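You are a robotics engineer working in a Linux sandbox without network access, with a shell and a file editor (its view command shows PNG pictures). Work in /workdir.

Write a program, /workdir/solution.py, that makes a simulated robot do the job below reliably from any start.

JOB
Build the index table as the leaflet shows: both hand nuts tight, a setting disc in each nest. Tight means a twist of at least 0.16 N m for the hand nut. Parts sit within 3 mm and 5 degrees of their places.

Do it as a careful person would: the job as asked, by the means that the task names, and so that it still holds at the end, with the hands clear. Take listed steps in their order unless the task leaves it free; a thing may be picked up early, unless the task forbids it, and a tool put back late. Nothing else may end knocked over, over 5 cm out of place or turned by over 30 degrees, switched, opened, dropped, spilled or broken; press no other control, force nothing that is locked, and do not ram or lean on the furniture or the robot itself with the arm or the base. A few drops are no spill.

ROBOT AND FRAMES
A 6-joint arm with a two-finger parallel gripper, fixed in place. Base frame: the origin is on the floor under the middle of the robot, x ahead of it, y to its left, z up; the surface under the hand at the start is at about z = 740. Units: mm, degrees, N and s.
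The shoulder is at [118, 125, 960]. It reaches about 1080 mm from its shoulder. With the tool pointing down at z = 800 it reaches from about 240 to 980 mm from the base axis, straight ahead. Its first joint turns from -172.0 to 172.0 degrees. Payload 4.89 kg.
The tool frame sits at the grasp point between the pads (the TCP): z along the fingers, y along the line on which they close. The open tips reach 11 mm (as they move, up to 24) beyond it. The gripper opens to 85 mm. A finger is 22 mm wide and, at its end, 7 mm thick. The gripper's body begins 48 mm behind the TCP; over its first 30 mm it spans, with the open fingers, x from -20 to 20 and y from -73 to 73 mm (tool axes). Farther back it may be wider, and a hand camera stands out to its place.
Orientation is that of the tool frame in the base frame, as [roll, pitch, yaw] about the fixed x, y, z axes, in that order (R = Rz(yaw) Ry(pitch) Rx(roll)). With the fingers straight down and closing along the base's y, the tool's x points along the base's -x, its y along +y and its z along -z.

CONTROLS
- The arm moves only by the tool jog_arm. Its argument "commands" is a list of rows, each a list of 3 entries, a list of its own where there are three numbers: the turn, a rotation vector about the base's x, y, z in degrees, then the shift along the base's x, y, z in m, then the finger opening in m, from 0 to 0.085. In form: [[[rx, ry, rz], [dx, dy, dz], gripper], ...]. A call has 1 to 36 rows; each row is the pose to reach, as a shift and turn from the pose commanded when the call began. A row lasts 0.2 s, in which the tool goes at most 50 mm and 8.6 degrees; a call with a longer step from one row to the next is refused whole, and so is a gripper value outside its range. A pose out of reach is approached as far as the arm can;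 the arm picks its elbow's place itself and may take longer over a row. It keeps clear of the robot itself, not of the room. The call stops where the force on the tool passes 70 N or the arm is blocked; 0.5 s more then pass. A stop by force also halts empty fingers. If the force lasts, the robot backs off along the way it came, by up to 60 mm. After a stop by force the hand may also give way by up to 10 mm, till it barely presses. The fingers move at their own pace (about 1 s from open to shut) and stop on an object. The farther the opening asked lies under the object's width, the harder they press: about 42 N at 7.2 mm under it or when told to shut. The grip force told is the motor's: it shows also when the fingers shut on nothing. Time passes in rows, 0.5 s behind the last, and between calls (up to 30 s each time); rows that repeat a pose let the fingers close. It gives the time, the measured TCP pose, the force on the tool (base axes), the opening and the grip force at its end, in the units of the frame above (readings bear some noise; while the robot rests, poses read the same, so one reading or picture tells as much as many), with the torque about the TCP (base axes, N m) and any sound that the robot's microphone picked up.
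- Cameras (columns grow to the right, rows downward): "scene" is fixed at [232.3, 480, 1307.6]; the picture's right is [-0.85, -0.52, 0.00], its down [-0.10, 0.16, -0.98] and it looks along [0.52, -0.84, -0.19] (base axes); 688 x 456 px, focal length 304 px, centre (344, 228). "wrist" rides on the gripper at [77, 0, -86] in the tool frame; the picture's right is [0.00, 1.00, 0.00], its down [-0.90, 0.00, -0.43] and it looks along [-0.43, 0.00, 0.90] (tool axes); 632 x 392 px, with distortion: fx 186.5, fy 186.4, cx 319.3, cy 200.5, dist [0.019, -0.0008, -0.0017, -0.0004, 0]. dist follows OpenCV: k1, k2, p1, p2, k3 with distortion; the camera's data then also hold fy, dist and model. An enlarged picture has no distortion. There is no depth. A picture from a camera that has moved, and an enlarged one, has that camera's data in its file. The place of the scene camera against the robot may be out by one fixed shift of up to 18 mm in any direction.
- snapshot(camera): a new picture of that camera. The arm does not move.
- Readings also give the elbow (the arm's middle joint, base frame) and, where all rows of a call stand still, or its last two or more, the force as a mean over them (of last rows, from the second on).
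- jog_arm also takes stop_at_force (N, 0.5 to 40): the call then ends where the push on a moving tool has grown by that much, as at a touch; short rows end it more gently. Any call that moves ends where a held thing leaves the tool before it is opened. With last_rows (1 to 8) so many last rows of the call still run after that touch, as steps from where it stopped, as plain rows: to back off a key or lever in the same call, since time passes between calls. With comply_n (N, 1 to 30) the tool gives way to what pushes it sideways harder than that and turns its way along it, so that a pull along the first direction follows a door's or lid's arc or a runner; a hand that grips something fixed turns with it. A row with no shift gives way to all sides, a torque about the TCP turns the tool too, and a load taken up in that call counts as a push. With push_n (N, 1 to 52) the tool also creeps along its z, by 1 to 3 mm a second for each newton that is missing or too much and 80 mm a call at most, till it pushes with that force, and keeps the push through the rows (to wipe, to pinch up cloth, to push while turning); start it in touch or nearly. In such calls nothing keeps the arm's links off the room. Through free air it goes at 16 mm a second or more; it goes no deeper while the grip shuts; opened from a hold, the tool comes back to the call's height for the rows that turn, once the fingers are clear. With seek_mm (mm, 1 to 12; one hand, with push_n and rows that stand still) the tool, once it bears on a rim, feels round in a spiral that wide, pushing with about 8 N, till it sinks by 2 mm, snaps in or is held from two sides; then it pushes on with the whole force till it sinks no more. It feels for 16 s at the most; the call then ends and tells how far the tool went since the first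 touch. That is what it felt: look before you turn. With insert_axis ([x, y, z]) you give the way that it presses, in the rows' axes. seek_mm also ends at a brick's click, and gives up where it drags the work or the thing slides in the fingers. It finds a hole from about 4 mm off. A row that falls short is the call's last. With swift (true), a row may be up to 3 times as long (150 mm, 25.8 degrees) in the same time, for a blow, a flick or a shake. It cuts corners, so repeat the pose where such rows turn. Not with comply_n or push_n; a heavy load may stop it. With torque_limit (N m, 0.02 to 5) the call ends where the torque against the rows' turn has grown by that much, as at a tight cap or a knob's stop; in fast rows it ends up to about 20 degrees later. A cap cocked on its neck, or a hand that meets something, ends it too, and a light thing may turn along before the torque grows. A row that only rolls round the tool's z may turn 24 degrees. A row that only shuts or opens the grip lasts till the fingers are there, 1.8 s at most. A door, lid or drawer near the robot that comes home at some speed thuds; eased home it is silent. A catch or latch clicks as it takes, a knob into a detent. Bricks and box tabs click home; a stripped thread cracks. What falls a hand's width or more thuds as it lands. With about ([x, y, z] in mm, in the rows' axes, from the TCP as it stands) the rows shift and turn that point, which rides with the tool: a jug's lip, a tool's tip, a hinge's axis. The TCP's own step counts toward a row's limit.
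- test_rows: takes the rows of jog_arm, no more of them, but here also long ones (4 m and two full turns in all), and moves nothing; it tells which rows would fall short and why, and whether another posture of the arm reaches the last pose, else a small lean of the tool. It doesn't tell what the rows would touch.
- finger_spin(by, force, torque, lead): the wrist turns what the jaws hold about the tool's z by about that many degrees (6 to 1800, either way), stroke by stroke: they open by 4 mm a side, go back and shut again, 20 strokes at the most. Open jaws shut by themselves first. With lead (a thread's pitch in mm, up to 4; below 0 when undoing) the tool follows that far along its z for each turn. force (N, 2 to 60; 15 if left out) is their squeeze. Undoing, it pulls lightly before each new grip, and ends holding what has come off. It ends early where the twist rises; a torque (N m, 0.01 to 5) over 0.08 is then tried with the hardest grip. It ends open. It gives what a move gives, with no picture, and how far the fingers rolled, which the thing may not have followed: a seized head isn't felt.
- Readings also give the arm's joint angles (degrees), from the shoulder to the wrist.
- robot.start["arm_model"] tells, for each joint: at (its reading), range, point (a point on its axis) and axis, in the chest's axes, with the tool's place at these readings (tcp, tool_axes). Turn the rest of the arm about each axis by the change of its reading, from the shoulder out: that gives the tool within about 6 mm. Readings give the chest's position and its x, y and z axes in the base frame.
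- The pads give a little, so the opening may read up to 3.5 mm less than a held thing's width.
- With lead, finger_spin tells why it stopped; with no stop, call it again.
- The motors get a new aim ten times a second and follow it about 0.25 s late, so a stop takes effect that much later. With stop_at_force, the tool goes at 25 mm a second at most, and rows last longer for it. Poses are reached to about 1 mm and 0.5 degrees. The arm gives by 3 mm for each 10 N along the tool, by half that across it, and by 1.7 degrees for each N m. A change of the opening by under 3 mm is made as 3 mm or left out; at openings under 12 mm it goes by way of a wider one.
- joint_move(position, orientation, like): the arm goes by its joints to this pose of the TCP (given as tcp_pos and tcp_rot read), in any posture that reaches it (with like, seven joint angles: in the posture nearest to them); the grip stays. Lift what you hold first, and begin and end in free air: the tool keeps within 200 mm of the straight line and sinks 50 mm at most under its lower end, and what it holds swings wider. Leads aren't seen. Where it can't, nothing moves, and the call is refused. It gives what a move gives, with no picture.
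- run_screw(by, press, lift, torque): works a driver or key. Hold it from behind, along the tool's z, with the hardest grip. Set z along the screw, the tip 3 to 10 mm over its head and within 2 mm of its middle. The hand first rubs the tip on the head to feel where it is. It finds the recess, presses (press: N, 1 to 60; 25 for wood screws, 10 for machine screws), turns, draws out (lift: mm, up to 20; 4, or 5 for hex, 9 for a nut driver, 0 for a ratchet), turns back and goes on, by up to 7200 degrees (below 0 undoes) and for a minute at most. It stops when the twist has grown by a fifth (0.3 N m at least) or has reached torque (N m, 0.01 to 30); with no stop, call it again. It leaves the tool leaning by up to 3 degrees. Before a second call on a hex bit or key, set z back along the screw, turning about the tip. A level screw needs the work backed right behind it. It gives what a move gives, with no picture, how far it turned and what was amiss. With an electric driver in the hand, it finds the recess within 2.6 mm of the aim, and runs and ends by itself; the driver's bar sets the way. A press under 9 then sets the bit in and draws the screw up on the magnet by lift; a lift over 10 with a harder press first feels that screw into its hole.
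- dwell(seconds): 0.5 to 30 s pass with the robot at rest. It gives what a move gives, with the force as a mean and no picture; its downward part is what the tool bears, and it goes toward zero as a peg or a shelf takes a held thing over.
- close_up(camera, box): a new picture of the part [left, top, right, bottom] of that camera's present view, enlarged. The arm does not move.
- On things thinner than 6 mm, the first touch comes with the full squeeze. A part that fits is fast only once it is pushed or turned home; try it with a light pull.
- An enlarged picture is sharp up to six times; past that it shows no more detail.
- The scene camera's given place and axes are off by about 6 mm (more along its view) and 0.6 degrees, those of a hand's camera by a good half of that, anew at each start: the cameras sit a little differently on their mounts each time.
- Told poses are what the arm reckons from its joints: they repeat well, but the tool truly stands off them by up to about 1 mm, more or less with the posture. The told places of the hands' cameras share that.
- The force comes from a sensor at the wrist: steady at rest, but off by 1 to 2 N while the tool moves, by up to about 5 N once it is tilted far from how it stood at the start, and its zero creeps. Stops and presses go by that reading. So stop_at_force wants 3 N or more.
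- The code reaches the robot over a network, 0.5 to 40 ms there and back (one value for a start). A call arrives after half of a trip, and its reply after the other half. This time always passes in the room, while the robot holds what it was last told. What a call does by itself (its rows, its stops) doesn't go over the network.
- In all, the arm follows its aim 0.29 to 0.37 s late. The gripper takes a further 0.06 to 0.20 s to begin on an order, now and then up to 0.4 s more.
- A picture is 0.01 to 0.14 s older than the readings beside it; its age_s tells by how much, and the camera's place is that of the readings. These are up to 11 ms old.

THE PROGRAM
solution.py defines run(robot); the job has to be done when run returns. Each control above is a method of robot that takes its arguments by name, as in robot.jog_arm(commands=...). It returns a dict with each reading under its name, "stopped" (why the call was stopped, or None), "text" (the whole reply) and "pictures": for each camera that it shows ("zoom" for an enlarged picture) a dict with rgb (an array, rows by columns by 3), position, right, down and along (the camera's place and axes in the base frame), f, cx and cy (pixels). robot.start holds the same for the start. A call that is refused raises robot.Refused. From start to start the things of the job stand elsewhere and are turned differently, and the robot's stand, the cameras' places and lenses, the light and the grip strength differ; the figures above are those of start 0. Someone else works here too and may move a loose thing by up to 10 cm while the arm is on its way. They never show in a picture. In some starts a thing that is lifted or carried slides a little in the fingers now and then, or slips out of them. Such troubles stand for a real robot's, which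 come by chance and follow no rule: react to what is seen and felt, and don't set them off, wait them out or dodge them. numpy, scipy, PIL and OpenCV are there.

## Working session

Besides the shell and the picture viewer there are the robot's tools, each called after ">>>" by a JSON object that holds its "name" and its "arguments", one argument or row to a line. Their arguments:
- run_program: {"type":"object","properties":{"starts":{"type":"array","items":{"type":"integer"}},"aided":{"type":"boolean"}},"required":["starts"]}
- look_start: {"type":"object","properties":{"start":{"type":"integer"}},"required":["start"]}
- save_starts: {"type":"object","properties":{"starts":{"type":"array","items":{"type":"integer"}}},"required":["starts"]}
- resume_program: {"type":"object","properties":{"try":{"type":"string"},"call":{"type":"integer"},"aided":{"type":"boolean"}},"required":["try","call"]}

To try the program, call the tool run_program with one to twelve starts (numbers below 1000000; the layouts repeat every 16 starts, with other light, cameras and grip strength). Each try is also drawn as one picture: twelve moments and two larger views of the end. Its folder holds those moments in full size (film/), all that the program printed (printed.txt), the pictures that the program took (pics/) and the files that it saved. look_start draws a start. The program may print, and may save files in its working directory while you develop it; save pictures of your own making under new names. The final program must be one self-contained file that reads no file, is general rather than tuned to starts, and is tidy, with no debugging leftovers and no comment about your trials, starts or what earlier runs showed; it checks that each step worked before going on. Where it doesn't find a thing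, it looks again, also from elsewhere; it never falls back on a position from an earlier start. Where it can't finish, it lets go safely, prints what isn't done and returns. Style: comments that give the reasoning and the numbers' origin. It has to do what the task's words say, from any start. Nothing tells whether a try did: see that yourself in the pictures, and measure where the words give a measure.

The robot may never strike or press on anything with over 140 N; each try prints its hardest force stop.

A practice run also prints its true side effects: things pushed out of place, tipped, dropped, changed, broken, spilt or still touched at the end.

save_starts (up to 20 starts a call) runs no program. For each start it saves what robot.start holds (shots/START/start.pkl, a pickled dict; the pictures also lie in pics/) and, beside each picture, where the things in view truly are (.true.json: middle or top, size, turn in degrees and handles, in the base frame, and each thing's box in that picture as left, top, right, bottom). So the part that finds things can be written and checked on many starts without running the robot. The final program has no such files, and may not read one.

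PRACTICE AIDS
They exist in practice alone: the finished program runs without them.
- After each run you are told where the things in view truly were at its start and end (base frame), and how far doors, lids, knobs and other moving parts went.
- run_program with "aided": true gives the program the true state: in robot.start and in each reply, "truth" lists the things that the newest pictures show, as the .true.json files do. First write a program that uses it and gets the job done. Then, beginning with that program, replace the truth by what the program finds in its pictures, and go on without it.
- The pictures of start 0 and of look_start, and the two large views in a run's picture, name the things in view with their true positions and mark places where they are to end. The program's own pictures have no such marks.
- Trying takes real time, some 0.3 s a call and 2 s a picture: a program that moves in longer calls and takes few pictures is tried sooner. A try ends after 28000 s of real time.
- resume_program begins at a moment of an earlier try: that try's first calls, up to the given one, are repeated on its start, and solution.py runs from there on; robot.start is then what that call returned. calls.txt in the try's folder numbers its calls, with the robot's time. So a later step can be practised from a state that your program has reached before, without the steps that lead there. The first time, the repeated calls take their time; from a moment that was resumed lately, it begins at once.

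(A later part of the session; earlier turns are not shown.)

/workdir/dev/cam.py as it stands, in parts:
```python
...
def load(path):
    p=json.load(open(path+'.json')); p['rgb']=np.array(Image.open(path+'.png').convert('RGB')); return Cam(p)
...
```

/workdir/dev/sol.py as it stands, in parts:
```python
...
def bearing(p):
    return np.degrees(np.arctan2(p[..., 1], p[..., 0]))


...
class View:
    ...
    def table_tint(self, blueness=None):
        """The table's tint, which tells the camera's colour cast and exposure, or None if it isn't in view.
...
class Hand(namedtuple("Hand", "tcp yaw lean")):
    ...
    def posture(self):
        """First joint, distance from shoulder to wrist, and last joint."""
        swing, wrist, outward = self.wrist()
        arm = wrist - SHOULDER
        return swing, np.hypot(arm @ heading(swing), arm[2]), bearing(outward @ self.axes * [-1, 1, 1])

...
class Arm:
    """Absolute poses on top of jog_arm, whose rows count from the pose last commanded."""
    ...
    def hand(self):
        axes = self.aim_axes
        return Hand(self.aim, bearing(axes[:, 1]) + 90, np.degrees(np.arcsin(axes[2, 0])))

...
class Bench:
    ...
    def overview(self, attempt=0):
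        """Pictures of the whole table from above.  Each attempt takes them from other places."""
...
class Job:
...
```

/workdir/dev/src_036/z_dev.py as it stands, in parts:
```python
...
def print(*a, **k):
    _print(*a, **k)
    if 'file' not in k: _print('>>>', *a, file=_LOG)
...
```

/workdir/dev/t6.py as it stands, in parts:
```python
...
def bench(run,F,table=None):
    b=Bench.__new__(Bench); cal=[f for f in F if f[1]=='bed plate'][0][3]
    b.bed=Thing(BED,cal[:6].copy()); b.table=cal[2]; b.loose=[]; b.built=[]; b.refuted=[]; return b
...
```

>>> {"name": "run_program", "arguments": {
  "starts": [40,41,42,43,44,45,46,47,48,49,50,51]
}}

```text
start 40: the program ran to its end; ended at 725 s after 437 calls; force stops 0; side effects: none; picture: runs/037_start40/film.png
truly, at the start (base frame, mm): bed plate middle [508.0, -504.0, 788.0], turned -127.0 degrees; short bush middle [396.0, -347.0, 745.0], turned -156.0 degrees; tall bush middle [624.0, -576.0, 748.0], turned -5.0 degrees; driver wheel middle [174.0, -552.0, 759.0], turned 62.0 degrees; star wheel middle [334.0, -761.0, 755.0], turned 34.0 degrees; toothed pulley middle [441.0, -298.0, 750.0], turned 63.0 degrees; dial plate middle [650.0, -202.0, 753.0], turned -40.0 degrees; disc nest middle [719.0, -357.0, 748.0], turned 103.0 degrees; setting disc middle [73.0, -640.0, 746.0], turned -55.0 degrees; disc nest middle [816.0, -269.0, 748.0], turned -35.0 degrees; setting disc middle [144.0, -802.0, 746.0], turned -136.0 degrees; disc nest middle [873.0, -165.0, 748.0], turned 47.0 degrees; setting disc middle [224.0, -844.0, 746.0], turned -105.0 degrees; disc nest middle [913.0, -319.0, 748.0], turned 12.0 degrees; setting disc middle [106.0, -726.0, 746.0], turned 60.0 degrees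; hand nut middle [531.0, -774.0, 750.0], turned 3.0 degrees
truly, at the end (base frame, mm): bed plate middle [507.0, -503.0, 788.0], turned -127.0 degrees; driver wheel middle [470.0, -552.0, 786.0], turned -127.0 degrees; toothed pulley middle [477.0, -543.0, 808.0], turned 145.0 degrees; dial plate middle [541.0, -460.0, 810.0], turned -37.0 degrees; disc nest middle [548.0, -511.0, 813.0], turned 88.0 degrees; setting disc middle [591.0, -452.0, 823.0], turned 35.0 degrees; disc nest middle [592.0, -452.0, 813.0], turned -5.0 degrees; setting disc middle [489.0, -467.0, 823.0], turned -61.0 degrees; disc nest middle [489.0, -467.0, 813.0], turned 77.0 degrees; setting disc middle [548.0, -511.0, 823.0], turned -75.0 degrees; disc nest middle [533.0, -408.0, 813.0], turned -4.0 degrees; setting disc middle [533.0, -409.0, 823.0], turned 105.0 degrees; hand nut middle [541.0, -459.0, 834.0], turned -27.0 degrees; hand nut middle [477.0, -543.0, 829.0], turned -30.0 degrees; leaflet middle [777.0, -641.0, 873.0], turned -138.0 degrees
looking round: the arm was stopped on its way
All steps are done.

start 41: the program ran to its end; ended at 861 s after 503 calls; force stops 0; side effects: none; picture: runs/037_start41/film.png
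truly, at the start (base frame, mm): bed plate middle [486.0, -453.0, 788.0], turned -127.0 degrees; short bush middle [574.0, -597.0, 745.0], turned -158.0 degrees; tall bush middle [485.0, -267.0, 748.0], turned 37.0 degrees; driver wheel middle [229.0, -598.0, 759.0], turned -135.0 degrees; star wheel middle [347.0, -677.0, 755.0], turned 42.0 degrees; toothed pulley middle [141.0, -541.0, 750.0], turned 24.0 degrees; dial plate middle [666.0, -232.0, 753.0], turned 136.0 degrees; disc nest middle [928.0, -237.0, 748.0], turned 59.0 degrees; setting disc middle [93.0, -758.0, 746.0], turned 132.0 degrees; disc nest middle [757.0, -318.0, 748.0], turned -135.0 degrees; setting disc middle [96.0, -642.0, 746.0], turned 91.0 degrees; disc nest middle [843.0, -458.0, 748.0], turned 16.0 degrees; setting disc middle [384.0, -790.0, 746.0], turned 141.0 degrees; disc nest middle [809.0, -94.0, 748.0], turned -143.0 degrees; setting disc middle [259.0, -776.0, 746.0], turned -178.0 degrees; hand nut middle [350.0, -344.0, 750.0], turned 148.0 degrees
truly, at the end (base frame, mm): bed plate middle [486.0, -453.0, 788.0], turned -127.0 degrees; driver wheel middle [449.0, -502.0, 786.0], turned -127.0 degrees; star wheel middle [519.0, -409.0, 788.0], turned 54.0 degrees; toothed pulley middle [456.0, -493.0, 808.0], turned 141.0 degrees; dial plate middle [519.0, -409.0, 810.0], turned 144.0 degrees; disc nest middle [467.0, -418.0, 813.0], turned 89.0 degrees; setting disc middle [466.0, -418.0, 823.0], turned -138.0 degrees; disc nest middle [527.0, -460.0, 813.0], turned -150.0 degrees; setting disc middle [511.0, -358.0, 823.0], turned 136.0 degrees; disc nest middle [570.0, -401.0, 813.0], turned 65.0 degrees; setting disc middle [527.0, -460.0, 823.0], turned 161.0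 degrees; disc nest middle [510.0, -358.0, 813.0], turned -172.0 degrees; setting disc middle [570.0, -402.0, 823.0], turned -118.0 degrees; hand nut middle [456.0, -493.0, 829.0], turned 147.0 degrees; hand nut middle [519.0, -409.0, 834.0], turned 147.0 degrees; leaflet middle [670.0, -729.0, 873.0], turned -131.0 degrees
setting disc 1: the part left the fingers
All steps are done.

start 42: the program ran to its end; ended at 729 s after 435 calls; force stops 0; side effects: none; picture: runs/037_start42/film.png
truly, at the start (base frame, mm): bed plate middle [607.0, -487.0, 788.0], turned 37.0 degrees; short bush middle [636.0, -251.0, 745.0], turned 23.0 degrees; tall bush middle [443.0, -409.0, 748.0], turned -48.0 degrees; driver wheel middle [303.0, -540.0, 759.0], turned -141.0 degrees; star wheel middle [415.0, -663.0, 755.0], turned -127.0 degrees; toothed pulley middle [579.0, -293.0, 750.0], turned 10.0 degrees; dial plate middle [716.0, -152.0, 753.0], turned -49.0 degrees; disc nest middle [814.0, -385.0, 748.0], turned 163.0 degrees; setting disc middle [182.0, -620.0, 746.0], turned -164.0 degrees; disc nest middle [822.0, -268.0, 748.0], turned -145.0 degrees; setting disc middle [278.0, -700.0, 746.0], turned 92.0 degrees; disc nest middle [913.0, -160.0, 748.0], turned 22.0 degrees; setting disc middle [296.0, -796.0, 746.0], turned -151.0 degrees; disc nest middle [890.0, -5.0, 748.0], turned 45.0 degrees; setting disc middle [470.0, -783.0, 746.0], turned -115.0 degrees; hand nut middle [388.0, -446.0, 750.0], turned -14.0 degrees
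truly, at the end (base frame, mm): bed plate middle [607.0, -487.0, 788.0], turned 37.0 degrees; driver wheel middle [656.0, -450.0, 786.0], turned 37.0 degrees; star wheel middle [564.0, -520.0, 788.0], turned -143.0 degrees; toothed pulley middle [647.0, -457.0, 808.0], turned -51.0 degrees; dial plate middle [564.0, -520.0, 810.0], turned -53.0 degrees; disc nest middle [570.0, -469.0, 813.0], turned 148.0 degrees; setting disc middle [615.0, -527.0, 823.0], turned -104.0 degrees; disc nest middle [512.0, -514.0, 813.0], turned -130.0 degrees; setting disc middle [512.0, -514.0, 823.0], turned 122.0 degrees; disc nest middle [557.0, -572.0, 813.0], turned -8.0 degrees; setting disc middle [557.0, -571.0, 823.0], turned -136.0 degrees; disc nest middle [615.0, -527.0, 813.0], turned 45.0 degrees; setting disc middle [571.0, -468.0, 823.0], turned -145.0 degrees; hand nut middle [647.0, -457.0, 829.0], turned 32.0 degrees; hand nut middle [563.0, -520.0, 834.0], turned 63.0 degrees; leaflet middle [753.0, -674.0, 873.0], turned -135.0 degrees
All steps are done.

start 43: the program ran to its end; ended at 725 s after 451 calls; force stops 0; side effects: none; picture: runs/037_start43/film.png
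truly, at the start (base frame, mm): bed plate middle [543.0, -378.0, 788.0], turned 45.0 degrees; short bush middle [550.0, -195.0, 745.0], turned 157.0 degrees; tall bush middle [707.0, -433.0, 748.0], turned -132.0 degrees; driver wheel middle [269.0, -495.0, 759.0], turned 134.0 degrees; star wheel middle [441.0, -621.0, 755.0], turned -119.0 degrees; toothed pulley middle [342.0, -358.0, 750.0], turned -37.0 degrees; dial plate middle [659.0, -102.0, 753.0], turned -136.0 degrees; disc nest middle [956.0, -284.0, 748.0], turned 55.0 degrees; setting disc middle [174.0, -614.0, 746.0], turned 132.0 degrees; disc nest middle [798.0, -281.0, 748.0], turned 34.0 degrees; setting disc middle [235.0, -834.0, 746.0], turned -152.0 degrees; disc nest middle [940.0, -115.0, 748.0], turned 7.0 degrees; setting disc middle [317.0, -696.0, 746.0], turned 0.0 degrees; disc nest middle [842.0, -154.0, 748.0], turned 98.0 degrees; setting disc middle [445.0, -832.0, 746.0], turned 37.0 degrees; hand nut middle [424.0, -288.0, 750.0], turned -119.0 degrees
truly, at the end (base frame, mm): bed plate middle [543.0, -378.0, 788.0], turned 45.0 degrees; driver wheel middle [587.0, -334.0, 786.0], turned 45.0 degrees; toothed pulley middle [579.0, -342.0, 808.0], turned -133.0 degrees; dial plate middle [504.0, -416.0, 810.0], turned -135.0 degrees; disc nest middle [505.0, -468.0, 813.0], turned 25.0 degrees; setting disc middle [453.0, -417.0, 823.0], turned -153.0 degrees; disc nest middle [504.0, -365.0, 813.0], turned 19.0 degrees; setting disc middle [556.0, -417.0, 823.0], turned -108.0 degrees; disc nest middle [556.0, -417.0, 813.0], turned 22.0 degrees; setting disc middle [504.0, -365.0, 823.0], turned 31.0 degrees; disc nest middle [453.0, -416.0, 813.0], turned 113.0 degrees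; setting disc middle [505.0, -468.0, 823.0], turned 52.0 degrees; hand nut middle [579.0, -342.0, 829.0], turned -117.0 degrees; hand nut middle [504.0, -416.0, 834.0], turned -71.0 degrees; leaflet middle [818.0, -532.0, 873.0], turned -141.0 degrees
toothed pulley: the toothed pulley isn't where it was
All steps are done.

start 44: the program ran to its end; ended at 828 s after 492 calls; force stops 0; side effects: none; picture: runs/037_start44/film.png
truly, at the start (base frame, mm): bed plate middle [423.0, -514.0, 788.0], turned -138.0 degrees; short bush middle [517.0, -330.0, 745.0], turned -132.0 degrees; tall bush middle [369.0, -276.0, 748.0], turned 72.0 degrees; driver wheel middle [151.0, -613.0, 759.0], turned -135.0 degrees; star wheel middle [304.0, -923.0, 755.0], turned -53.0 degrees; toothed pulley middle [298.0, -401.0, 750.0], turned -153.0 degrees; dial plate middle [578.0, -219.0, 753.0], turned -130.0 degrees; disc nest middle [670.0, -387.0, 748.0], turned -145.0 degrees; setting disc middle [79.0, -766.0, 746.0], turned 102.0 degrees; disc nest middle [427.0, -322.0, 748.0], turned 43.0 degrees; setting disc middle [3.0, -825.0, 746.0], turned -94.0 degrees; disc nest middle [842.0, -371.0, 748.0], turned -19.0 degrees; setting disc middle [272.0, -737.0, 746.0], turned -119.0 degrees; disc nest middle [672.0, -82.0, 748.0], turned -58.0 degrees; setting disc middle [143.0, -944.0, 746.0], turned -22.0 degrees; hand nut middle [16.0, -657.0, 750.0], turned 72.0 degrees
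truly, at the end (base frame, mm): bed plate middle [423.0, -514.0, 788.0], turned -138.0 degrees; driver wheel middle [378.0, -555.0, 786.0], turned -138.0 degrees; toothed pulley middle [386.0, -548.0, 808.0], turned -47.0 degrees; dial plate middle [464.0, -477.0, 810.0], turned -137.0 degrees; disc nest middle [515.0, -479.0, 813.0], turned -114.0 degrees; setting disc middle [515.0, -480.0, 823.0], turned 177.0 degrees; disc nest middle [461.0, -529.0, 813.0], turned 31.0 degrees; setting disc middle [412.0, -476.0, 823.0], turned -5.0 degrees; disc nest middle [465.0, -425.0, 813.0], turned -49.0 degrees; setting disc middle [460.0, -529.0, 823.0], turned -104.0 degrees; disc nest middle [412.0, -475.0, 813.0], turned -43.0 degrees; setting disc middle [465.0, -426.0, 823.0], turned -7.0 degrees; hand nut middle [464.0, -477.0, 834.0], turned 108.0 degrees; hand nut middle [386.0, -548.0, 829.0], turned 52.0 degrees; leaflet middle [655.0, -680.0, 873.0], turned -139.0 degrees
tall bush: the part left the fingers
setting disc 4: the part left the fingers
All steps are done.

start 45: the program ran to its end; ended at 731 s after 449 calls; force stops 0; side effects: none; picture: runs/037_start45/film.png
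truly, at the start (base frame, mm): bed plate middle [519.0, -533.0, 788.0], turned -136.0 degrees; short bush middle [403.0, -456.0, 745.0], turned -115.0 degrees; tall bush middle [728.0, -458.0, 748.0], turned 3.0 degrees; driver wheel middle [222.0, -610.0, 759.0], turned 49.0 degrees; star wheel middle [379.0, -760.0, 755.0], turned -134.0 degrees; toothed pulley middle [114.0, -732.0, 750.0], turned -44.0 degrees; dial plate middle [618.0, -190.0, 753.0], turned 43.0 degrees; disc nest middle [685.0, -355.0, 748.0], turned -163.0 degrees; setting disc middle [92.0, -843.0, 746.0], turned -26.0 degrees; disc nest middle [838.0, -346.0, 748.0], turned -135.0 degrees; setting disc middle [231.0, -875.0, 746.0], turned -138.0 degrees; disc nest middle [861.0, -234.0, 748.0], turned -47.0 degrees; setting disc middle [224.0, -769.0, 746.0], turned 122.0 degrees; disc nest middle [788.0, -65.0, 748.0], turned -41.0 degrees; setting disc middle [32.0, -708.0, 746.0], turned 174.0 degrees; hand nut middle [346.0, -425.0, 750.0], turned -34.0 degrees
truly, at the end (base frame, mm): bed plate middle [519.0, -533.0, 788.0], turned -136.0 degrees; driver wheel middle [475.0, -576.0, 786.0], turned -136.0 degrees; toothed pulley middle [483.0, -568.0, 808.0], turned 42.0 degrees; dial plate middle [558.0, -495.0, 810.0], turned 44.0 degrees; disc nest middle [557.0, -547.0, 813.0], turned -178.0 degrees; setting disc middle [506.0, -494.0, 823.0], turned 50.0 degrees; disc nest middle [610.0, -495.0, 813.0], turned -109.0 degrees; setting disc middle [610.0, -495.0, 823.0], turned -100.0 degrees; disc nest middle [559.0, -443.0, 813.0], turned -78.0 degrees; setting disc middle [557.0, -547.0, 823.0], turned 152.0 degrees; disc nest middle [506.0, -494.0, 813.0], turned -42.0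 degrees; setting disc middle [559.0, -443.0, 823.0], turned -41.0 degrees; hand nut middle [483.0, -568.0, 829.0], turned -36.0 degrees; hand nut middle [559.0, -495.0, 834.0], turned 112.0 degrees; leaflet middle [660.0, -753.0, 873.0], turned -139.0 degrees
setting disc 3: the part left the fingers
All steps are done.

start 46: the program ran to its end; ended at 685 s after 439 calls; force stops 0; side effects: none; picture: runs/037_start46/film.png
truly, at the start (base frame, mm): bed plate middle [451.0, -437.0, 788.0], turned -133.0 degrees; short bush middle [386.0, -225.0, 745.0], turned 161.0 degrees; tall bush middle [693.0, -401.0, 748.0], turned -14.0 degrees; driver wheel middle [243.0, -679.0, 759.0], turned 144.0 degrees; star wheel middle [335.0, -903.0, 755.0], turned 143.0 degrees; toothed pulley middle [200.0, -450.0, 750.0], turned -62.0 degrees; dial plate middle [600.0, -220.0, 753.0], turned -136.0 degrees; disc nest middle [884.0, -161.0, 748.0], turned 132.0 degrees; setting disc middle [143.0, -837.0, 746.0], turned -133.0 degrees; disc nest middle [749.0, -331.0, 748.0], turned -136.0 degrees; setting disc middle [71.0, -747.0, 746.0], turned 166.0 degrees; disc nest middle [824.0, -235.0, 748.0], turned -135.0 degrees; setting disc middle [455.0, -642.0, 746.0], turned 37.0 degrees; disc nest middle [705.0, -86.0, 748.0], turned -56.0 degrees; setting disc middle [464.0, -833.0, 746.0], turned -13.0 degrees; hand nut middle [241.0, -392.0, 750.0], turned 19.0 degrees
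truly, at the end (base frame, mm): bed plate middle [451.0, -437.0, 788.0], turned -133.0 degrees; driver wheel middle [409.0, -482.0, 786.0], turned -133.0 degrees; toothed pulley middle [417.0, -474.0, 808.0], turned 46.0 degrees; dial plate middle [489.0, -396.0, 810.0], turned -133.0 degrees; disc nest middle [436.0, -399.0, 813.0], turned 147.0 degrees; setting disc middle [436.0, -399.0, 823.0], turned -58.0 degrees; disc nest middle [490.0, -448.0, 813.0], turned -151.0 degrees; setting disc middle [486.0, -345.0, 823.0], turned -149.0 degrees; disc nest middle [540.0, -394.0, 813.0], turned -134.0 degrees; setting disc middle [490.0, -448.0, 823.0], turned 37.0 degrees; disc nest middle [486.0, -345.0, 813.0], turned -86.0 degrees; setting disc middle [540.0, -394.0, 823.0], turned 47.0 degrees; hand nut middle [489.0, -397.0, 834.0], turned 64.0 degrees; hand nut middle [417.0, -473.0, 829.0], turned -126.0 degrees; leaflet middle [726.0, -614.0, 873.0], turned -141.0 degrees
All steps are done.

start 47: the program ran to its end; ended at 713 s after 439 calls; force stops 0; side effects: none; picture: runs/037_start47/film.png
truly, at the start (base frame, mm): bed plate middle [427.0, -520.0, 788.0], turned 44.0 degrees; short bush middle [409.0, -317.0, 745.0], turned -47.0 degrees; tall bush middle [436.0, -713.0, 748.0], turned -10.0 degrees; driver wheel middle [217.0, -676.0, 759.0], turned 134.0 degrees; star wheel middle [146.0, -864.0, 755.0], turned 72.0 degrees; toothed pulley middle [579.0, -583.0, 750.0], turned -150.0 degrees; dial plate middle [566.0, -300.0, 753.0], turned -48.0 degrees; disc nest middle [648.0, -442.0, 748.0], turned -117.0 degrees; setting disc middle [37.0, -676.0, 746.0], turned 169.0 degrees; disc nest middle [661.0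, -158.0, 748.0], turned 159.0 degrees; setting disc middle [-50.0, -840.0, 746.0], turned -157.0 degrees; disc nest middle [751.0, -285.0, 748.0], turned 132.0 degrees; setting disc middle [323.0, -769.0, 746.0], turned 14.0 degrees; disc nest middle [809.0, -589.0, 748.0], turned 39.0 degrees; setting disc middle [400.0, -969.0, 746.0], turned -91.0 degrees; hand nut middle [266.0, -499.0, 750.0], turned 37.0 degrees
truly, at the end (base frame, mm): bed plate middle [427.0, -520.0, 788.0], turned 44.0 degrees; driver wheel middle [471.0, -477.0, 786.0], turned 45.0 degrees; toothed pulley middle [463.0, -485.0, 808.0], turned -134.0 degrees; dial plate middle [388.0, -558.0, 810.0], turned -46.0 degrees; disc nest middle [388.0, -506.0, 813.0], turned -147.0 degrees; setting disc middle [336.0, -558.0, 823.0], turned -132.0 degrees; disc nest middle [440.0, -558.0, 813.0], turned -171.0 degrees; setting disc middle [440.0, -559.0, 823.0], turned -68.0 degrees; disc nest middle [387.0, -610.0, 813.0], turned 87.0 degrees; setting disc middle [388.0, -506.0, 823.0], turned 29.0 degrees; disc nest middle [336.0, -558.0, 813.0], turned -51.0 degrees; setting disc middle [387.0, -610.0, 823.0], turned -76.0 degrees; hand nut middle [463.0, -485.0, 829.0], turned 144.0 degrees; hand nut middle [387.0, -558.0, 834.0], turned 99.0 degrees; leaflet middle [619.0, -802.0, 873.0], turned -125.0 degrees
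All steps are done.

start 48: the program ran to its end; ended at 779 s after 453 calls; force stops 0; side effects: none; picture: runs/037_start48/film.png
truly, at the start (base frame, mm): bed plate middle [569.0, -499.0, 788.0], turned -135.0 degrees; short bush middle [418.0, -468.0, 745.0], turned -4.0 degrees; tall bush middle [525.0, -370.0, 748.0], turned 145.0 degrees; driver wheel middle [278.0, -668.0, 759.0], turned -130.0 degrees; star wheel middle [420.0, -814.0, 755.0], turned -38.0 degrees; toothed pulley middle [619.0, -663.0, 750.0], turned -164.0 degrees; dial plate middle [714.0, -206.0, 753.0], turned -17.0 degrees; disc nest middle [924.0, -320.0, 748.0], turned -65.0 degrees; setting disc middle [179.0, -769.0, 746.0], turned 38.0 degrees; disc nest middle [909.0, -84.0, 748.0], turned -22.0 degrees; setting disc middle [461.0, -954.0, 746.0], turned 161.0 degrees; disc nest middle [949.0, -184.0, 748.0], turned -151.0 degrees; setting disc middle [205.0, -879.0, 746.0], turned -129.0 degrees; disc nest middle [937.0, -499.0, 748.0], turned -10.0 degrees; setting disc middle [361.0, -943.0, 746.0], turned 30.0 degrees; hand nut middle [459.0, -420.0, 750.0], turned 65.0 degrees
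truly, at the end (base frame, mm): bed plate middle [569.0, -498.0, 788.0], turned -135.0 degrees; driver wheel middle [526.0, -542.0, 786.0], turned -134.0 degrees; toothed pulley middle [534.0, -534.0, 808.0], turned -47.0 degrees; dial plate middle [608.0, -460.0, 810.0], turned -45.0 degrees; disc nest middle [660.0, -461.0, 813.0], turned -50.0 degrees; setting disc middle [660.0, -461.0, 823.0], turned 83.0 degrees; disc nest middle [556.0, -459.0, 813.0], turned -22.0 degrees; setting disc middle [608.0, -511.0, 823.0], turned 176.0 degrees; disc nest middle [608.0, -408.0, 813.0], turned 179.0 degrees; setting disc middle [556.0, -460.0, 823.0], turned -53.0 degrees; disc nest middle [608.0, -512.0, 813.0], turned -25.0 degrees; setting disc middle [608.0, -407.0, 823.0], turned 60.0 degrees; hand nut middle [534.0, -534.0, 829.0], turned 68.0 degrees; hand nut middle [608.0, -460.0, 834.0], turned -113.0 degrees; leaflet middle [754.0, -765.0, 873.0], turned -139.0 degrees
All steps are done.

start 49: the program ran to its end; ended at 723 s after 442 calls; force stops 0; side effects: none; picture: runs/037_start49/film.png
truly, at the start (base frame, mm): bed plate middle [548.0, -517.0, 788.0], turned 137.0 degrees; short bush middle [381.0, -389.0, 745.0], turned 41.0 degrees; tall bush middle [577.0, -238.0, 748.0], turned 68.0 degrees; driver wheel middle [228.0, -665.0, 759.0], turned -139.0 degrees; star wheel middle [436.0, -711.0, 755.0], turned -131.0 degrees; toothed pulley middle [316.0, -586.0, 750.0], turned -61.0 degrees; dial plate middle [985.0, -343.0, 753.0], turned 104.0 degrees; disc nest middle [706.0, -348.0, 748.0], turned -127.0 degrees; setting disc middle [294.0, -790.0, 746.0], turned -77.0 degrees; disc nest middle [689.0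, -236.0, 748.0], turned -114.0 degrees; setting disc middle [155.0, -787.0, 746.0], turned -139.0 degrees; disc nest middle [851.0, -461.0, 748.0], turned -121.0 degrees; setting disc middle [226.0, -983.0, 746.0], turned -84.0 degrees; disc nest middle [805.0, -125.0, 748.0], turned 45.0 degrees; setting disc middle [175.0, -886.0, 746.0], turned 119.0 degrees; hand nut middle [77.0, -756.0, 750.0], turned 23.0 degrees
truly, at the end (base frame, mm): bed plate middle [548.0, -517.0, 788.0], turned 137.0 degrees; driver wheel middle [503.0, -474.0, 786.0], turned 137.0 degrees; star wheel middle [588.0, -554.0, 788.0], turned -133.0 degrees; toothed pulley middle [511.0, -482.0, 808.0], turned -45.0 degrees; dial plate middle [588.0, -554.0, 810.0], turned 47.0 degrees; disc nest middle [536.0, -556.0, 813.0], turned -126.0 degrees; setting disc middle [536.0, -556.0, 823.0], turned -32.0 degrees; disc nest middle [640.0, -552.0, 813.0], turned -84.0 degrees; setting disc middle [590.0, -606.0, 823.0], turned -139.0 degrees; disc nest middle [590.0, -606.0, 813.0], turned -166.0 degrees; setting disc middle [587.0, -502.0, 823.0], turned -68.0 degrees; disc nest middle [586.0, -502.0, 813.0], turned -15.0 degrees; setting disc middle [640.0, -552.0, 823.0], turned -166.0 degrees; hand nut middle [588.0, -554.0, 834.0], turned 66.0 degrees; hand nut middle [511.0, -482.0, 829.0], turned -127.0 degrees; leaflet middle [736.0, -722.0, 873.0], turned -137.0 degrees
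All steps are done.

start 50: the program ran to its end; ended at 730 s after 449 calls; force stops 0; side effects: none; picture: runs/037_start50/film.png
truly, at the start (base frame, mm): bed plate middle [475.0, -461.0, 788.0], turned -135.0 degrees; short bush middle [283.0, -351.0, 745.0], turned 46.0 degrees; tall bush middle [388.0, -221.0, 748.0], turned -139.0 degrees; driver wheel middle [207.0, -564.0, 759.0], turned -131.0 degrees; star wheel middle [296.0, -749.0, 755.0], turned -142.0 degrees; toothed pulley middle [344.0, -417.0, 750.0], turned 105.0 degrees; dial plate middle [583.0, -195.0, 753.0], turned -135.0 degrees; disc nest middle [824.0, -365.0, 748.0], turned -20.0 degrees; setting disc middle [89.0, -643.0, 746.0], turned 150.0 degrees; disc nest middle [388.0, -321.0, 748.0], turned -12.0 degrees; setting disc middle [153.0, -724.0, 746.0], turned -15.0 degrees; disc nest middle [814.0, -183.0, 748.0], turned 67.0 degrees; setting disc middle [187.0, -812.0, 746.0], turned -46.0 degrees; disc nest middle [665.0, -77.0, 748.0], turned 160.0 degrees; setting disc middle [365.0, -900.0, 746.0], turned 96.0 degrees; hand nut middle [57.0, -567.0, 750.0], turned 118.0 degrees
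truly, at the end (base frame, mm): bed plate middle [474.0, -460.0, 788.0], turned -135.0 degrees; driver wheel middle [431.0, -503.0, 786.0], turned -135.0 degrees; toothed pulley middle [438.0, -496.0, 808.0], turned 133.0 degrees; dial plate middle [513.0, -422.0, 810.0], turned -136.0 degrees; disc nest middle [565.0, -422.0, 813.0], turned 10.0 degrees; setting disc middle [566.0, -422.0, 823.0], turned -135.0 degrees; disc nest middle [512.0, -474.0, 813.0], turned -12.0 degrees; setting disc middle [512.0, -474.0, 823.0], turned 15.0 degrees; disc nest middle [462.0, -421.0, 813.0], turned 82.0 degrees; setting disc middle [462.0, -421.0, 823.0], turned 29.0 degrees; disc nest middle [514.0, -370.0, 813.0], turned 129.0 degrees; setting disc middle [513.0, -370.0, 823.0], turned 126.0 degrees; hand nut middle [513.0, -422.0, 834.0], turned 156.0 degrees; hand nut middle [439.0, -495.0, 829.0], turned -127.0 degrees; leaflet middle [652.0, -725.0, 873.0], turned -144.0 degrees
All steps are done.

start 51: the program ran to its end; ended at 735 s after 464 calls; force stops 0; side effects: none; picture: runs/037_start51/film.png
truly, at the start (base frame, mm): bed plate middle [457.0, -428.0, 788.0], turned 51.0 degrees; short bush middle [416.0, -691.0, 745.0], turned -128.0 degrees; tall bush middle [357.0, -297.0, 748.0], turned -44.0 degrees; driver wheel middle [228.0, -561.0, 759.0], turned 134.0 degrees; star wheel middle [296.0, -727.0, 755.0], turned 55.0 degrees; toothed pulley middle [629.0, -447.0, 750.0], turned 46.0 degrees; dial plate middle [612.0, -189.0, 753.0], turned -133.0 degrees; disc nest middle [665.0, -339.0, 748.0], turned -122.0 degrees; setting disc middle [148.0, -763.0, 746.0], turned -26.0 degrees; disc nest middle [907.0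, -206.0, 748.0], turned 18.0 degrees; setting disc middle [157.0, -908.0, 746.0], turned 131.0 degrees; disc nest middle [750.0, -410.0, 748.0], turned -18.0 degrees; setting disc middle [280.0, -899.0, 746.0], turned -9.0 degrees; disc nest middle [766.0, -120.0, 748.0], turned 162.0 degrees; setting disc middle [99.0, -594.0, 746.0], turned 98.0 degrees; hand nut middle [252.0, -387.0, 750.0], turned -139.0 degrees
truly, at the end (base frame, mm): bed plate middle [457.0, -428.0, 788.0], turned 51.0 degrees; driver wheel middle [495.0, -381.0, 786.0], turned 51.0 degrees; toothed pulley middle [488.0, -389.0, 808.0], turned 53.0 degrees; dial plate middle [422.0, -470.0, 810.0], turned -129.0 degrees; disc nest middle [417.0, -419.0, 813.0], turned -152.0 degrees; setting disc middle [371.0, -476.0, 823.0], turned 49.0 degrees; disc nest middle [474.0, -465.0, 813.0], turned 33.0 degrees; setting disc middle [475.0, -465.0, 823.0], turned -154.0 degrees; disc nest middle [371.0, -475.0, 813.0], turned -109.0 degrees; setting disc middle [427.0, -521.0, 823.0], turned 32.0 degrees; disc nest middle [427.0, -522.0, 813.0], turned 117.0 degrees; setting disc middle [417.0, -419.0, 823.0], turned 127.0 degrees; hand nut middle [422.0, -470.0, 834.0], turned -120.0 degrees; hand nut middle [488.0, -389.0, 829.0], turned -31.0 degrees; leaflet middle [637.0, -717.0, 873.0], turned -127.0 degrees
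setting disc 3: the part left the fingers
All steps are done.
```

```bash
cd /workdir && head -40 runs/037_start40/dev.txt | cut -c1-260; head -14 runs/037_start40/calls.txt | cut -c1-260
```

```text
#1 t=1.5 travel<overview n=10 p=[ -17.7 -616.3 1110.4] y=-176.0 l=0.0 e=[-18.  105.4 -79.6] r=[ 0.1  0.  -2.5] F=[-0.6, 0.1, -0.5] T=[-0.01, -0.06, 0.01] w=85.1  
>>> looking round: the arm was stopped on its way
#2 t=3.6 travel<overview n=7 p=[  68.6 -617.9 1120.9] y=-169.0 l=0.0 e=[-0.6  0.2  0.9] r=[-0.   0.1 -0.2] F=[-0.4, -0.1, -0.6] T=[0.03, -0.04, 0.01] w=85.1  
#3 picture overview<begin
#4 t=6.4 travel<overview n=10 p=[ 295.5 -547.  1120.1] y=-147.0 l=0.0 e=[-0.2  0.2  0.1] r=[-0.  -0.1 -0.2] F=[-0.6, 0.3, -0.5] T=[-0.05, -0.05, 0.0] w=85.1  
#5 picture overview<begin
#6 t=9.3 travel<overview n=10 p=[ 479.2 -396.4 1120.2] y=-125.0 l=0.0 e=[0.  0.2 0.2] r=[-0.1  0.1 -0.1] F=[-0.3, -0.2, -0.6] T=[0.03, -0.03, -0.04] w=85.1  
#7 picture overview<begin
#8 t=12.5 travel<calibrate n=10 p=[ 508.2 -475.4  910.2] y=-89.8 l=0.0 e=[-0.8  0.3  0.2] r=[-0.2  0.1  0.1] F=[-0.5, -0.3, 0.2] T=[0.05, -0.06, 0.0] w=85.1  
#9 picture calibrate<begin
#10 t=15.8 travel<calibrate n=13 p=[ 516.  -501.6  940.3] y=-149.8 l=22.0 e=[-0.   0.1  0.3] r=[-0.  -0.1  0.3] F=[0.5, 1.1, -0.9] T=[-0.19, 0.15, 0.02] w=85.1  
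#11 picture calibrate<begin
#12 t=19.2 travel<calibrate n=13 p=[ 534.8 -520.7  960.5] y=150.2 l=0.0 e=[-0.3 -0.1  0.5] r=[-0.2  0.  -0.2] F=[-0.3, 0.7, -0.2] T=[-0.1, -0.01, 0.0] w=85.1  
#13 picture calibrate<begin
#14 t=22.4 travel<calibrate n=12 p=[ 509.1 -536.1  909.5] y=90.2 l=0.0 e=[-0.1 -0.4 -0.5] r=[ 0.1  0.1 -0.1] F=[-0.2, 0.1, -0.3] T=[0.01, 0.0, 0.0] w=85.1  
#15 picture calibrate<begin
#16 t=25.7 travel<calibrate n=13 p=[ 502.4 -510.1  940. ] y=30.2 l=22.0 e=[ 0.2 -0.4  0. ] r=[-0.1  0.1  0. ] F=[-0.5, -1.4, 0.0] T=[0.19, -0.07, 0.04] w=85.1  
#17 picture calibrate<begin
#18 t=29.1 travel<calibrate n=13 p=[ 483.  -490.   960.5] y=-29.8 l=0.0 e=[-0.1  0.8  0.5] r=[-0.3  0.1  0. ] F=[-0.4, -0.2, -0.1] T=[0.03, -0.06, -0.01] w=85.1  
#19 picture calibrate<begin
   fit calibrate bed plate q=0.84 x [ 507.52 -503.28  740.24  232.71    0.      0.     -0.58    2.44   -1.34   -0.16   -0.36    0.12    0.06    0.1 ] d [-1.58  2.42  0.24  0.15  0.    0.   -0.58  2.44 -1.34 -0.16 -0.36  0.12  0.06  0.1 ]
   stock missing ['dial plate', 'disc nest'] [('driver wheel', 169.0, -562.0), ('short bush', 395.0, -347.0), ('hand nut', 336.0, -411.0), ('star wheel', 333.0, -761.0), ('setting disc', 223.0, -844.0), ('hand nut', 529.0, -775.0), ('tall bush', 623.0, -577.0)
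#20 t=37.1 travel<overview n=22 p=[ 475.  -575.  1081.4] y=114.0 l=0.0 e=[-0.2  0.   0.1] r=[ 0.  -0.1 -0.1] F=[0.0, 0.4, -0.4] T=[-0.06, 0.0, 0.02] w=85.1  
#21 t=41.2 travel<overview n=17 p=[ 469.4 -636.9 1120.2] y=-140.0 l=0.0 e=[-0.1  0.4 -0. ] r=[-0.1 -0.2 -0.1] F=[-0.5, 0.3, -0.5] T=[-0.02, -0.07, -0.01] w=85.1  
#22 picture overview<begin
#23 t=44.4 travel<overview n=12 p=[ 196.6 -767.  1119.8] y=-162.0 l=0.0 e=[ 0.  -0.2 -0.4] r=[ 0.1 -0.2  0.3] F=[-0.2, 0.2, 0.0] T=[-0.02, -0.02, 0.0] w=85.1  
#24 picture overview<begin
#25 t=49.1 travel<overview n=19 p=[ 673.9 -415.2 1120.7] y=-118.0 l=0.0 e=[-0.2 -0.2  0.5] r=[-0.1  0.  -0. ] F=[-0.3, 0.0, 0.0] T=[-0.01, -0.05, 0.0] w=85.1  
#26 picture overview<begin
   stock missing ['disc nest'] [('driver wheel', 169.0, -561.0), ('hand nut', 336.0, -410.0), ('short bush', 395.0, -346.0), ('star wheel', 333.0, -760.0), ('toothed pulley', 442.0, -298.0), ('tall bush', 623.0, -577.0), ('setting disc', 223.0, -844.0), ('hand
#27 t=58.8 travel<pick n=14 p=[ 623.7 -576.9  811.4] y=172.5 l=0.0 e=[ 0.3 -0.2  0.2] r=[-0.1 -0.2  0.1] F=[-0.5, 0.3, 0.4] T=[-0.04, -0.05, 0.0] w=85.1  
#28 picture sight<pick
   locate sight tall bush q=0.76 x [ 624.32 -576.06  740.24    0.      0.      0.  ] d [0.96 0.67 0.   0.  ]
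#29 t=60.4 pick<take n=4 p=[ 624.5 -576.2  792. ] y=172.5 l=0.0 e=[ 0.2 -0.1  0. ] r=[-0.1 -0.2  0.1] F=[-0.5, 0.0, 0.1] T=[0.0, -0.06, 0.01] w=43.7  
#30 t=62.1 reach_for<pick n=5 p=[ 624.5 -576.2  770.4] y=172.5 l=0.0 e=[ 0.2 -0.1 -0.6] r=[-0.1 -0.2  0.1] F=[-0.1, 0.6, -0.1] T=[-0.07, -0.01, 0.0] w=43.7  
#31 picture pick<take
   locate pick tall bush q=0.85 x [ 624.71 -576.19  740.24    0.      0.      0.  ] d [ 0.39 -0.13  0.    0.  ]
#32 t=63.5 set_opening<grasp n=1 p=[ 624.7 -576.4  770.5] y=172.5 l=-0.1 e=[ 0.3 -0.3 -0.3] r=[0.2 0.  0.1] F=[-0.8, -0.1, 0.0] T=[0.01, -0.09, 0.0] w=24.8  
#33 t=66.9 travel<carry n=13 p=[ 540.6 -459.9  881.1] y=120.3 l=0.0 e=[-0.2 -0.4 -0.4] r=[ 0.4  0.1 -0.3] F=[-0.5, 0.1, -0.8] T=[-0.01, -0.07, 0.01] w=24.8  
#34 picture check_work<put_on
1 1.5 s jog_arm
2 3.6 s jog_arm
3 3.6 s close_up
4 6.4 s jog_arm
5 6.5 s close_up
6 9.3 s jog_arm
7 9.3 s close_up
8 12.5 s jog_arm
9 12.5 s close_up
10 15.8 s jog_arm
11 15.9 s close_up
12 19.2 s jog_arm
13 19.2 s close_up
14 22.4 s jog_arm
```

```bash
cd /workdir && for r in runs/037_start*; do echo == $r; awk '/^#/{n=$1} /^>>>/{print n, $0}' $r/dev.txt | cut -c1-200; grep -i -o "\['.*'\]$" $r/dev.txt | grep -i -E "thud|crack|sound" | sort | uniq -c; done; cat runs/037_start40/printed.txt; ls runs/037_start40
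```

```text
== runs/037_start40
#1 >>> looking round: the arm was stopped on its way
#437 >>> All steps are done.
== runs/037_start41
#347 >>> setting disc 1: the part left the fingers
#367 >>> hunt #362 at [  447. -1016.   754.] best 0.10 side [  438. -1018.     1.    -1.     0.     0.]
#375 >>> hunt #370 at [  414. -1024.   754.] best -0.54 side [  430. -1040.    -1.   156.     0.     0.]
#383 >>> hunt #378 at [  391. -1049.   754.] best -0.52 side [  394. -1058.     1.   167.     0.     0.]
#391 >>> hunt #386 wide [ 483. -561.] [[467.0, -592.0, 762.0], [462.0, -563.0, 779.0]]
#399 >>> hunt #394 at [ 467. -592.  762.] best 0.87 up [ 467. -591.   17.    0.    0.    0.]
#503 >>> All steps are done.
== runs/037_start42
#435 >>> All steps are done.
== runs/037_start43
#82 >>> toothed pulley: the toothed pulley isn't where it was
#451 >>> All steps are done.
== runs/037_start44
#32 >>> tall bush: the part left the fingers
#429 >>> setting disc 4: the part left the fingers
#492 >>> All steps are done.
== runs/037_start45
#372 >>> setting disc 3: the part left the fingers
#449 >>> All steps are done.
== runs/037_start46
#439 >>> All steps are done.
== runs/037_start47
#439 >>> All steps are done.
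== runs/037_start48
#453 >>> All steps are done.
== runs/037_start49
#442 >>> All steps are done.
== runs/037_start50
#449 >>> All steps are done.
== runs/037_start51
#376 >>> setting disc 3: the part left the fingers
#464 >>> All steps are done.
looking round: the arm was stopped on its way
All steps are done.
calls.txt
dev.txt
film
film.png
hunts.pkl
map19.png
map26.png
map289.png
pics
printed.txt
solution.py
views.pkl
```

>>> {"name": "save_starts", "arguments": {
  "starts": [40]
}}

```text
shots/40: start.pkl, pics/000_scene.true.json, pics/000_wrist.true.json
```

View /workdir/runs/037_start40/film.png

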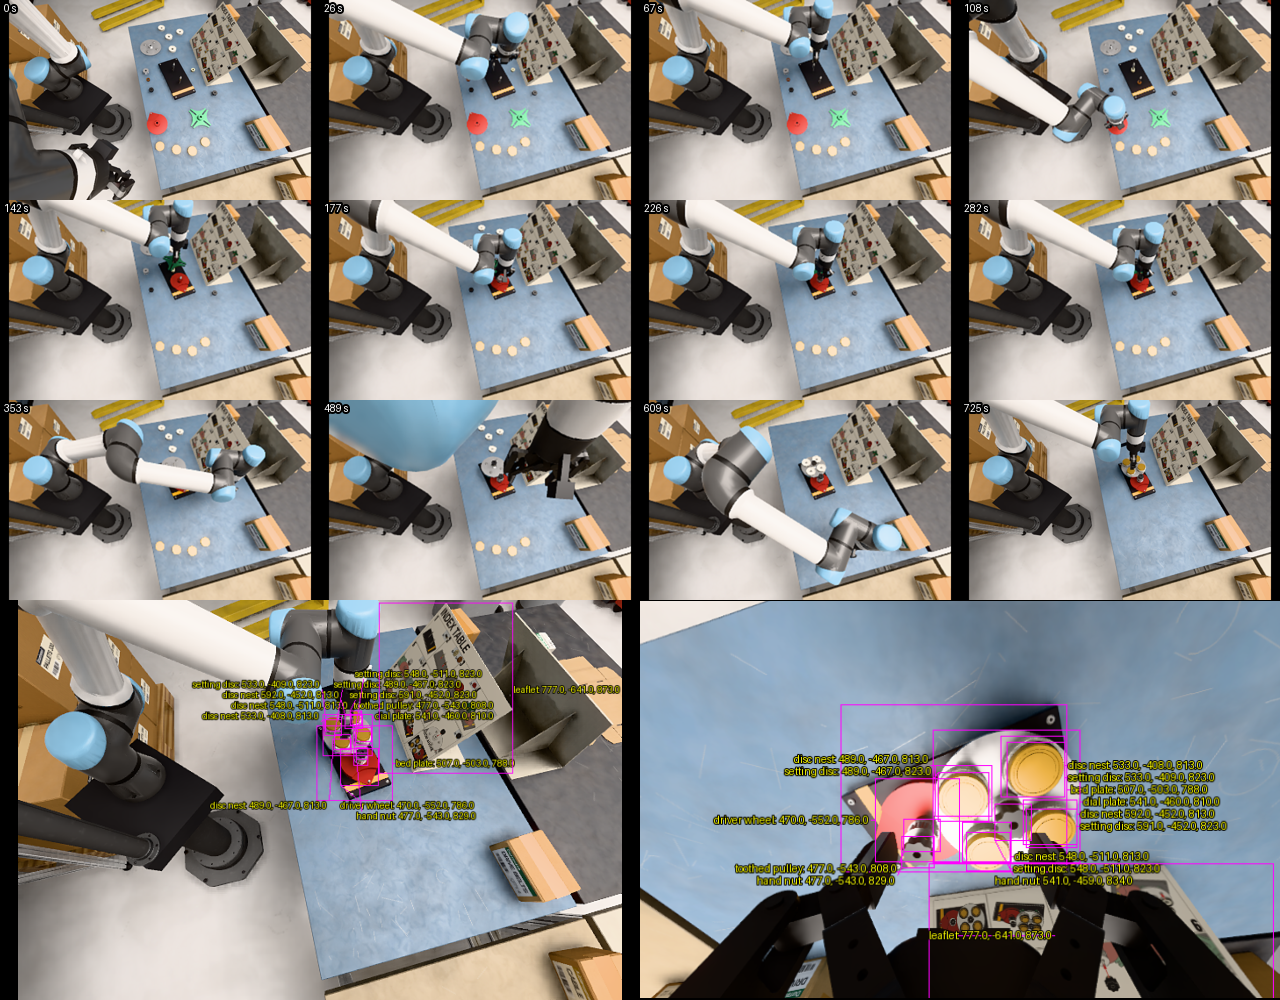

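```bash
cd /workdir && cat > /tmp/s40.py <<'E'
import pickle,glob,sys,numpy as np
sys.path.insert(0,'dev')
import sol
np.set_printoptions(precision=1,suppress=True)
for d in sorted(glob.glob('shots/*'),key=lambda s:int(s.split('/')[1])):
    s=pickle.load(open(d+'/start.pkl','rb'))
    p=np.array(s['tcp_pos'])
    class R: start=s
    a=sol.Arm(R)
    print(d,p,s['tcp_rot'],s.get('joint angles') or [v for k,v in s.items() if 'joint' in k][:1],np.round(a.hand.posture(),1), round(float(sol.bearing(p))), a.wide.table_tint())
E
python3 /tmp/s40.py
```

```text
shots/0 [ 608.5 -104.5 1081.9] [180.0, 0.0, -180.0] [-24.7, 7.3, 0.0, 91.1, 98.5, 90.0, -24.6] [-24.7 572.6 -24.7] -10 [  0.1   0.  599. ]
shots/1 [ 199.9 -411.9 1106.1] [-179.9, 0.0, 180.0] [-89.2, -10.5, 0.0, 104.9, 94.4, 90.0, -89.2] [-89.2 499.1 -89.2] -64 [  0.1   0.  589. ]
shots/2 [-109.4 -768.2 1034.4] [180.0, 0.0, 179.9] [-112.2, 41.8, 0.0, 48.3, 90.1, 90.0, -112.2] [-112.2  745.6 -112.1] -98 [  0.1   0.  532. ]
shots/3 [ 264.6 -558.7 1037.7] [180.0, 0.0, 180.0] [-82.9, 13.5, 0.0, 90.3, 103.8, 90.0, -82.9] [-82.9 576.5 -82.9] -65 [  0.1   0.  518. ]
shots/4 [ 501.8 -184.6 1036.1] [180.0, 0.0, -180.0] [-38.9, -2.3, 0.0, 108.1, 105.7, 90.0, -38.9] [-38.9 480.2 -38.9] -20 [  0.1   0.  531. ]
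shots/5 [ 274.4 -529.9 1037.4] [180.0, 0.0, -180.0] [-81.5, 10.3, 0.0, 94.2, 104.6, 90.0, -81.5] [-81.5 556.5 -81.5] -63 [  0.1  -0.  525. ]
shots/6 [ 381.  -302.7 1053.1] [180.0, 0.0, 180.0] [-61.0, -8.4, 0.0, 111.0, 102.5, 90.0, -61.0] [-61.  463.6 -61. ] -38 [  0.1   0.  654. ]
shots/7 [  98.7 -544.7 1089.3] [180.0, 0.0, -180.0] [-100.1, 5.5, 0.0, 92.0, 97.5, 90.0, -100.2] [-100.1  567.7 -100.1] -80 [  0.1   0.  586. ]
shots/8 [ 184.3 -506.6 1042.8] [-180.0, 0.0, -180.0] [-91.1, 3.4, 0.0, 101.3, 104.7, 90.0, -91.1] [-91.1 518.5 -91.1] -70 [  0.1   0.  572. ]
shots/9 [ 212.7 -386.7 1073.1] [-180.0, 0.0, -180.0] [-87.3, -12.8, 0.0, 111.5, 98.8, 90.0, -87.2] [-87.3 460.7 -87.3] -61 [  0.1   0.  608. ]
shots/10 [ 467.6 -183.7 1065.6] [-179.9, 0.0, 180.0] [-41.7, -7.9, 0.0, 108.7, 100.8, 90.1, -41.7] [-41.7 476.9 -41.7] -21 [  0.1  -0.  515. ]
shots/11 [ 548.4  -12.4 1110.2] [-180.0, 0.0, 179.9] [-17.4, -2.8, 0.0, 97.5, 94.7, 90.0, -17.3] [-17.4 539.1 -17.3] -1 [  0.1  -0.  582. ]
shots/12 [ 312.7 -359.1 1045.4] [180.0, 0.0, 180.0] [-72.6, -8.5, 0.0, 112.2, 103.7, 90.0, -72.6] [-72.6 456.5 -72.6] -49 [  0.1   0.  638. ]
shots/13 [ 411.8 -219.5 1064.7] [-180.0, 0.0, -180.0] [-50.8, -12.7, 0.0, 112.7, 99.9, 90.0, -50.8] [-50.8 453.5 -50.8] -28 [  0.1   0.  605. ]
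shots/14 [ 338.2 -290.4 1054.1] [180.0, 0.0, -180.0] [-65.7, -14.4, 0.0, 115.5, 101.1, 90.0, -65.7] [-65.7 436.9 -65.7] -41 [  0.1   0.  604. ]
shots/15 [  67.9 -479.  1072.3] [-179.9, 0.0, 180.0] [-105.3, -3.5, 0.0, 103.8, 100.4, 90.0, -105.3] [-105.3  505.1 -105.3] -82 [  0.1  -0.  624. ]
shots/40 [ -28.3 -561.1 1110.9] [-180.0, 0.0, 180.0] [-112.6, 8.3, 0.0, 85.8, 94.0, 90.0, -112.5] [-112.6  598.9 -112.6] -93 [  0.  -0. 542.]
```

View /workdir/shots/40/pics/000_wrist.png

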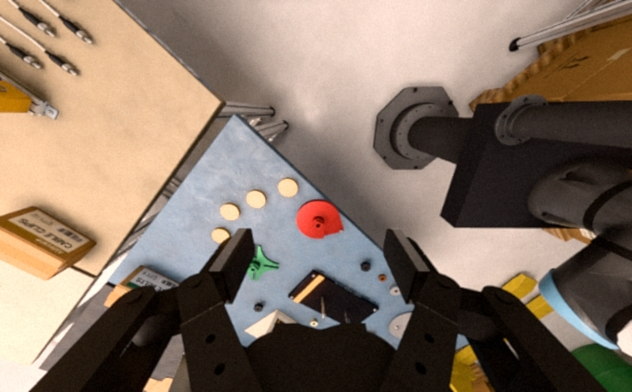

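```bash
cd /workdir && mkdir -p dev/src_037 && cp src/*.py dev/src_037/ && cp dev/sol.py solution.py && cat >> solution.py <<'E'


def run(robot):
    job = Job(robot)
    s0 = robot.jog_arm
    class R:
        def __getattr__(self, n): return getattr(robot, n)
        def jog_arm(self, **k):
            print(np.round([r[1] for r in k['commands']], 3).tolist())
            print(robot.test_rows(commands=k['commands'])['text'])
            r = robot.jog_arm(**k); print(r['text']); return r
    job.arm.robot = R()
    print(job.bench.blueness)
    try:
        job.bench.overview(0)
    except Setback as s:
        print(s)
E
```

```text
(no output)
```

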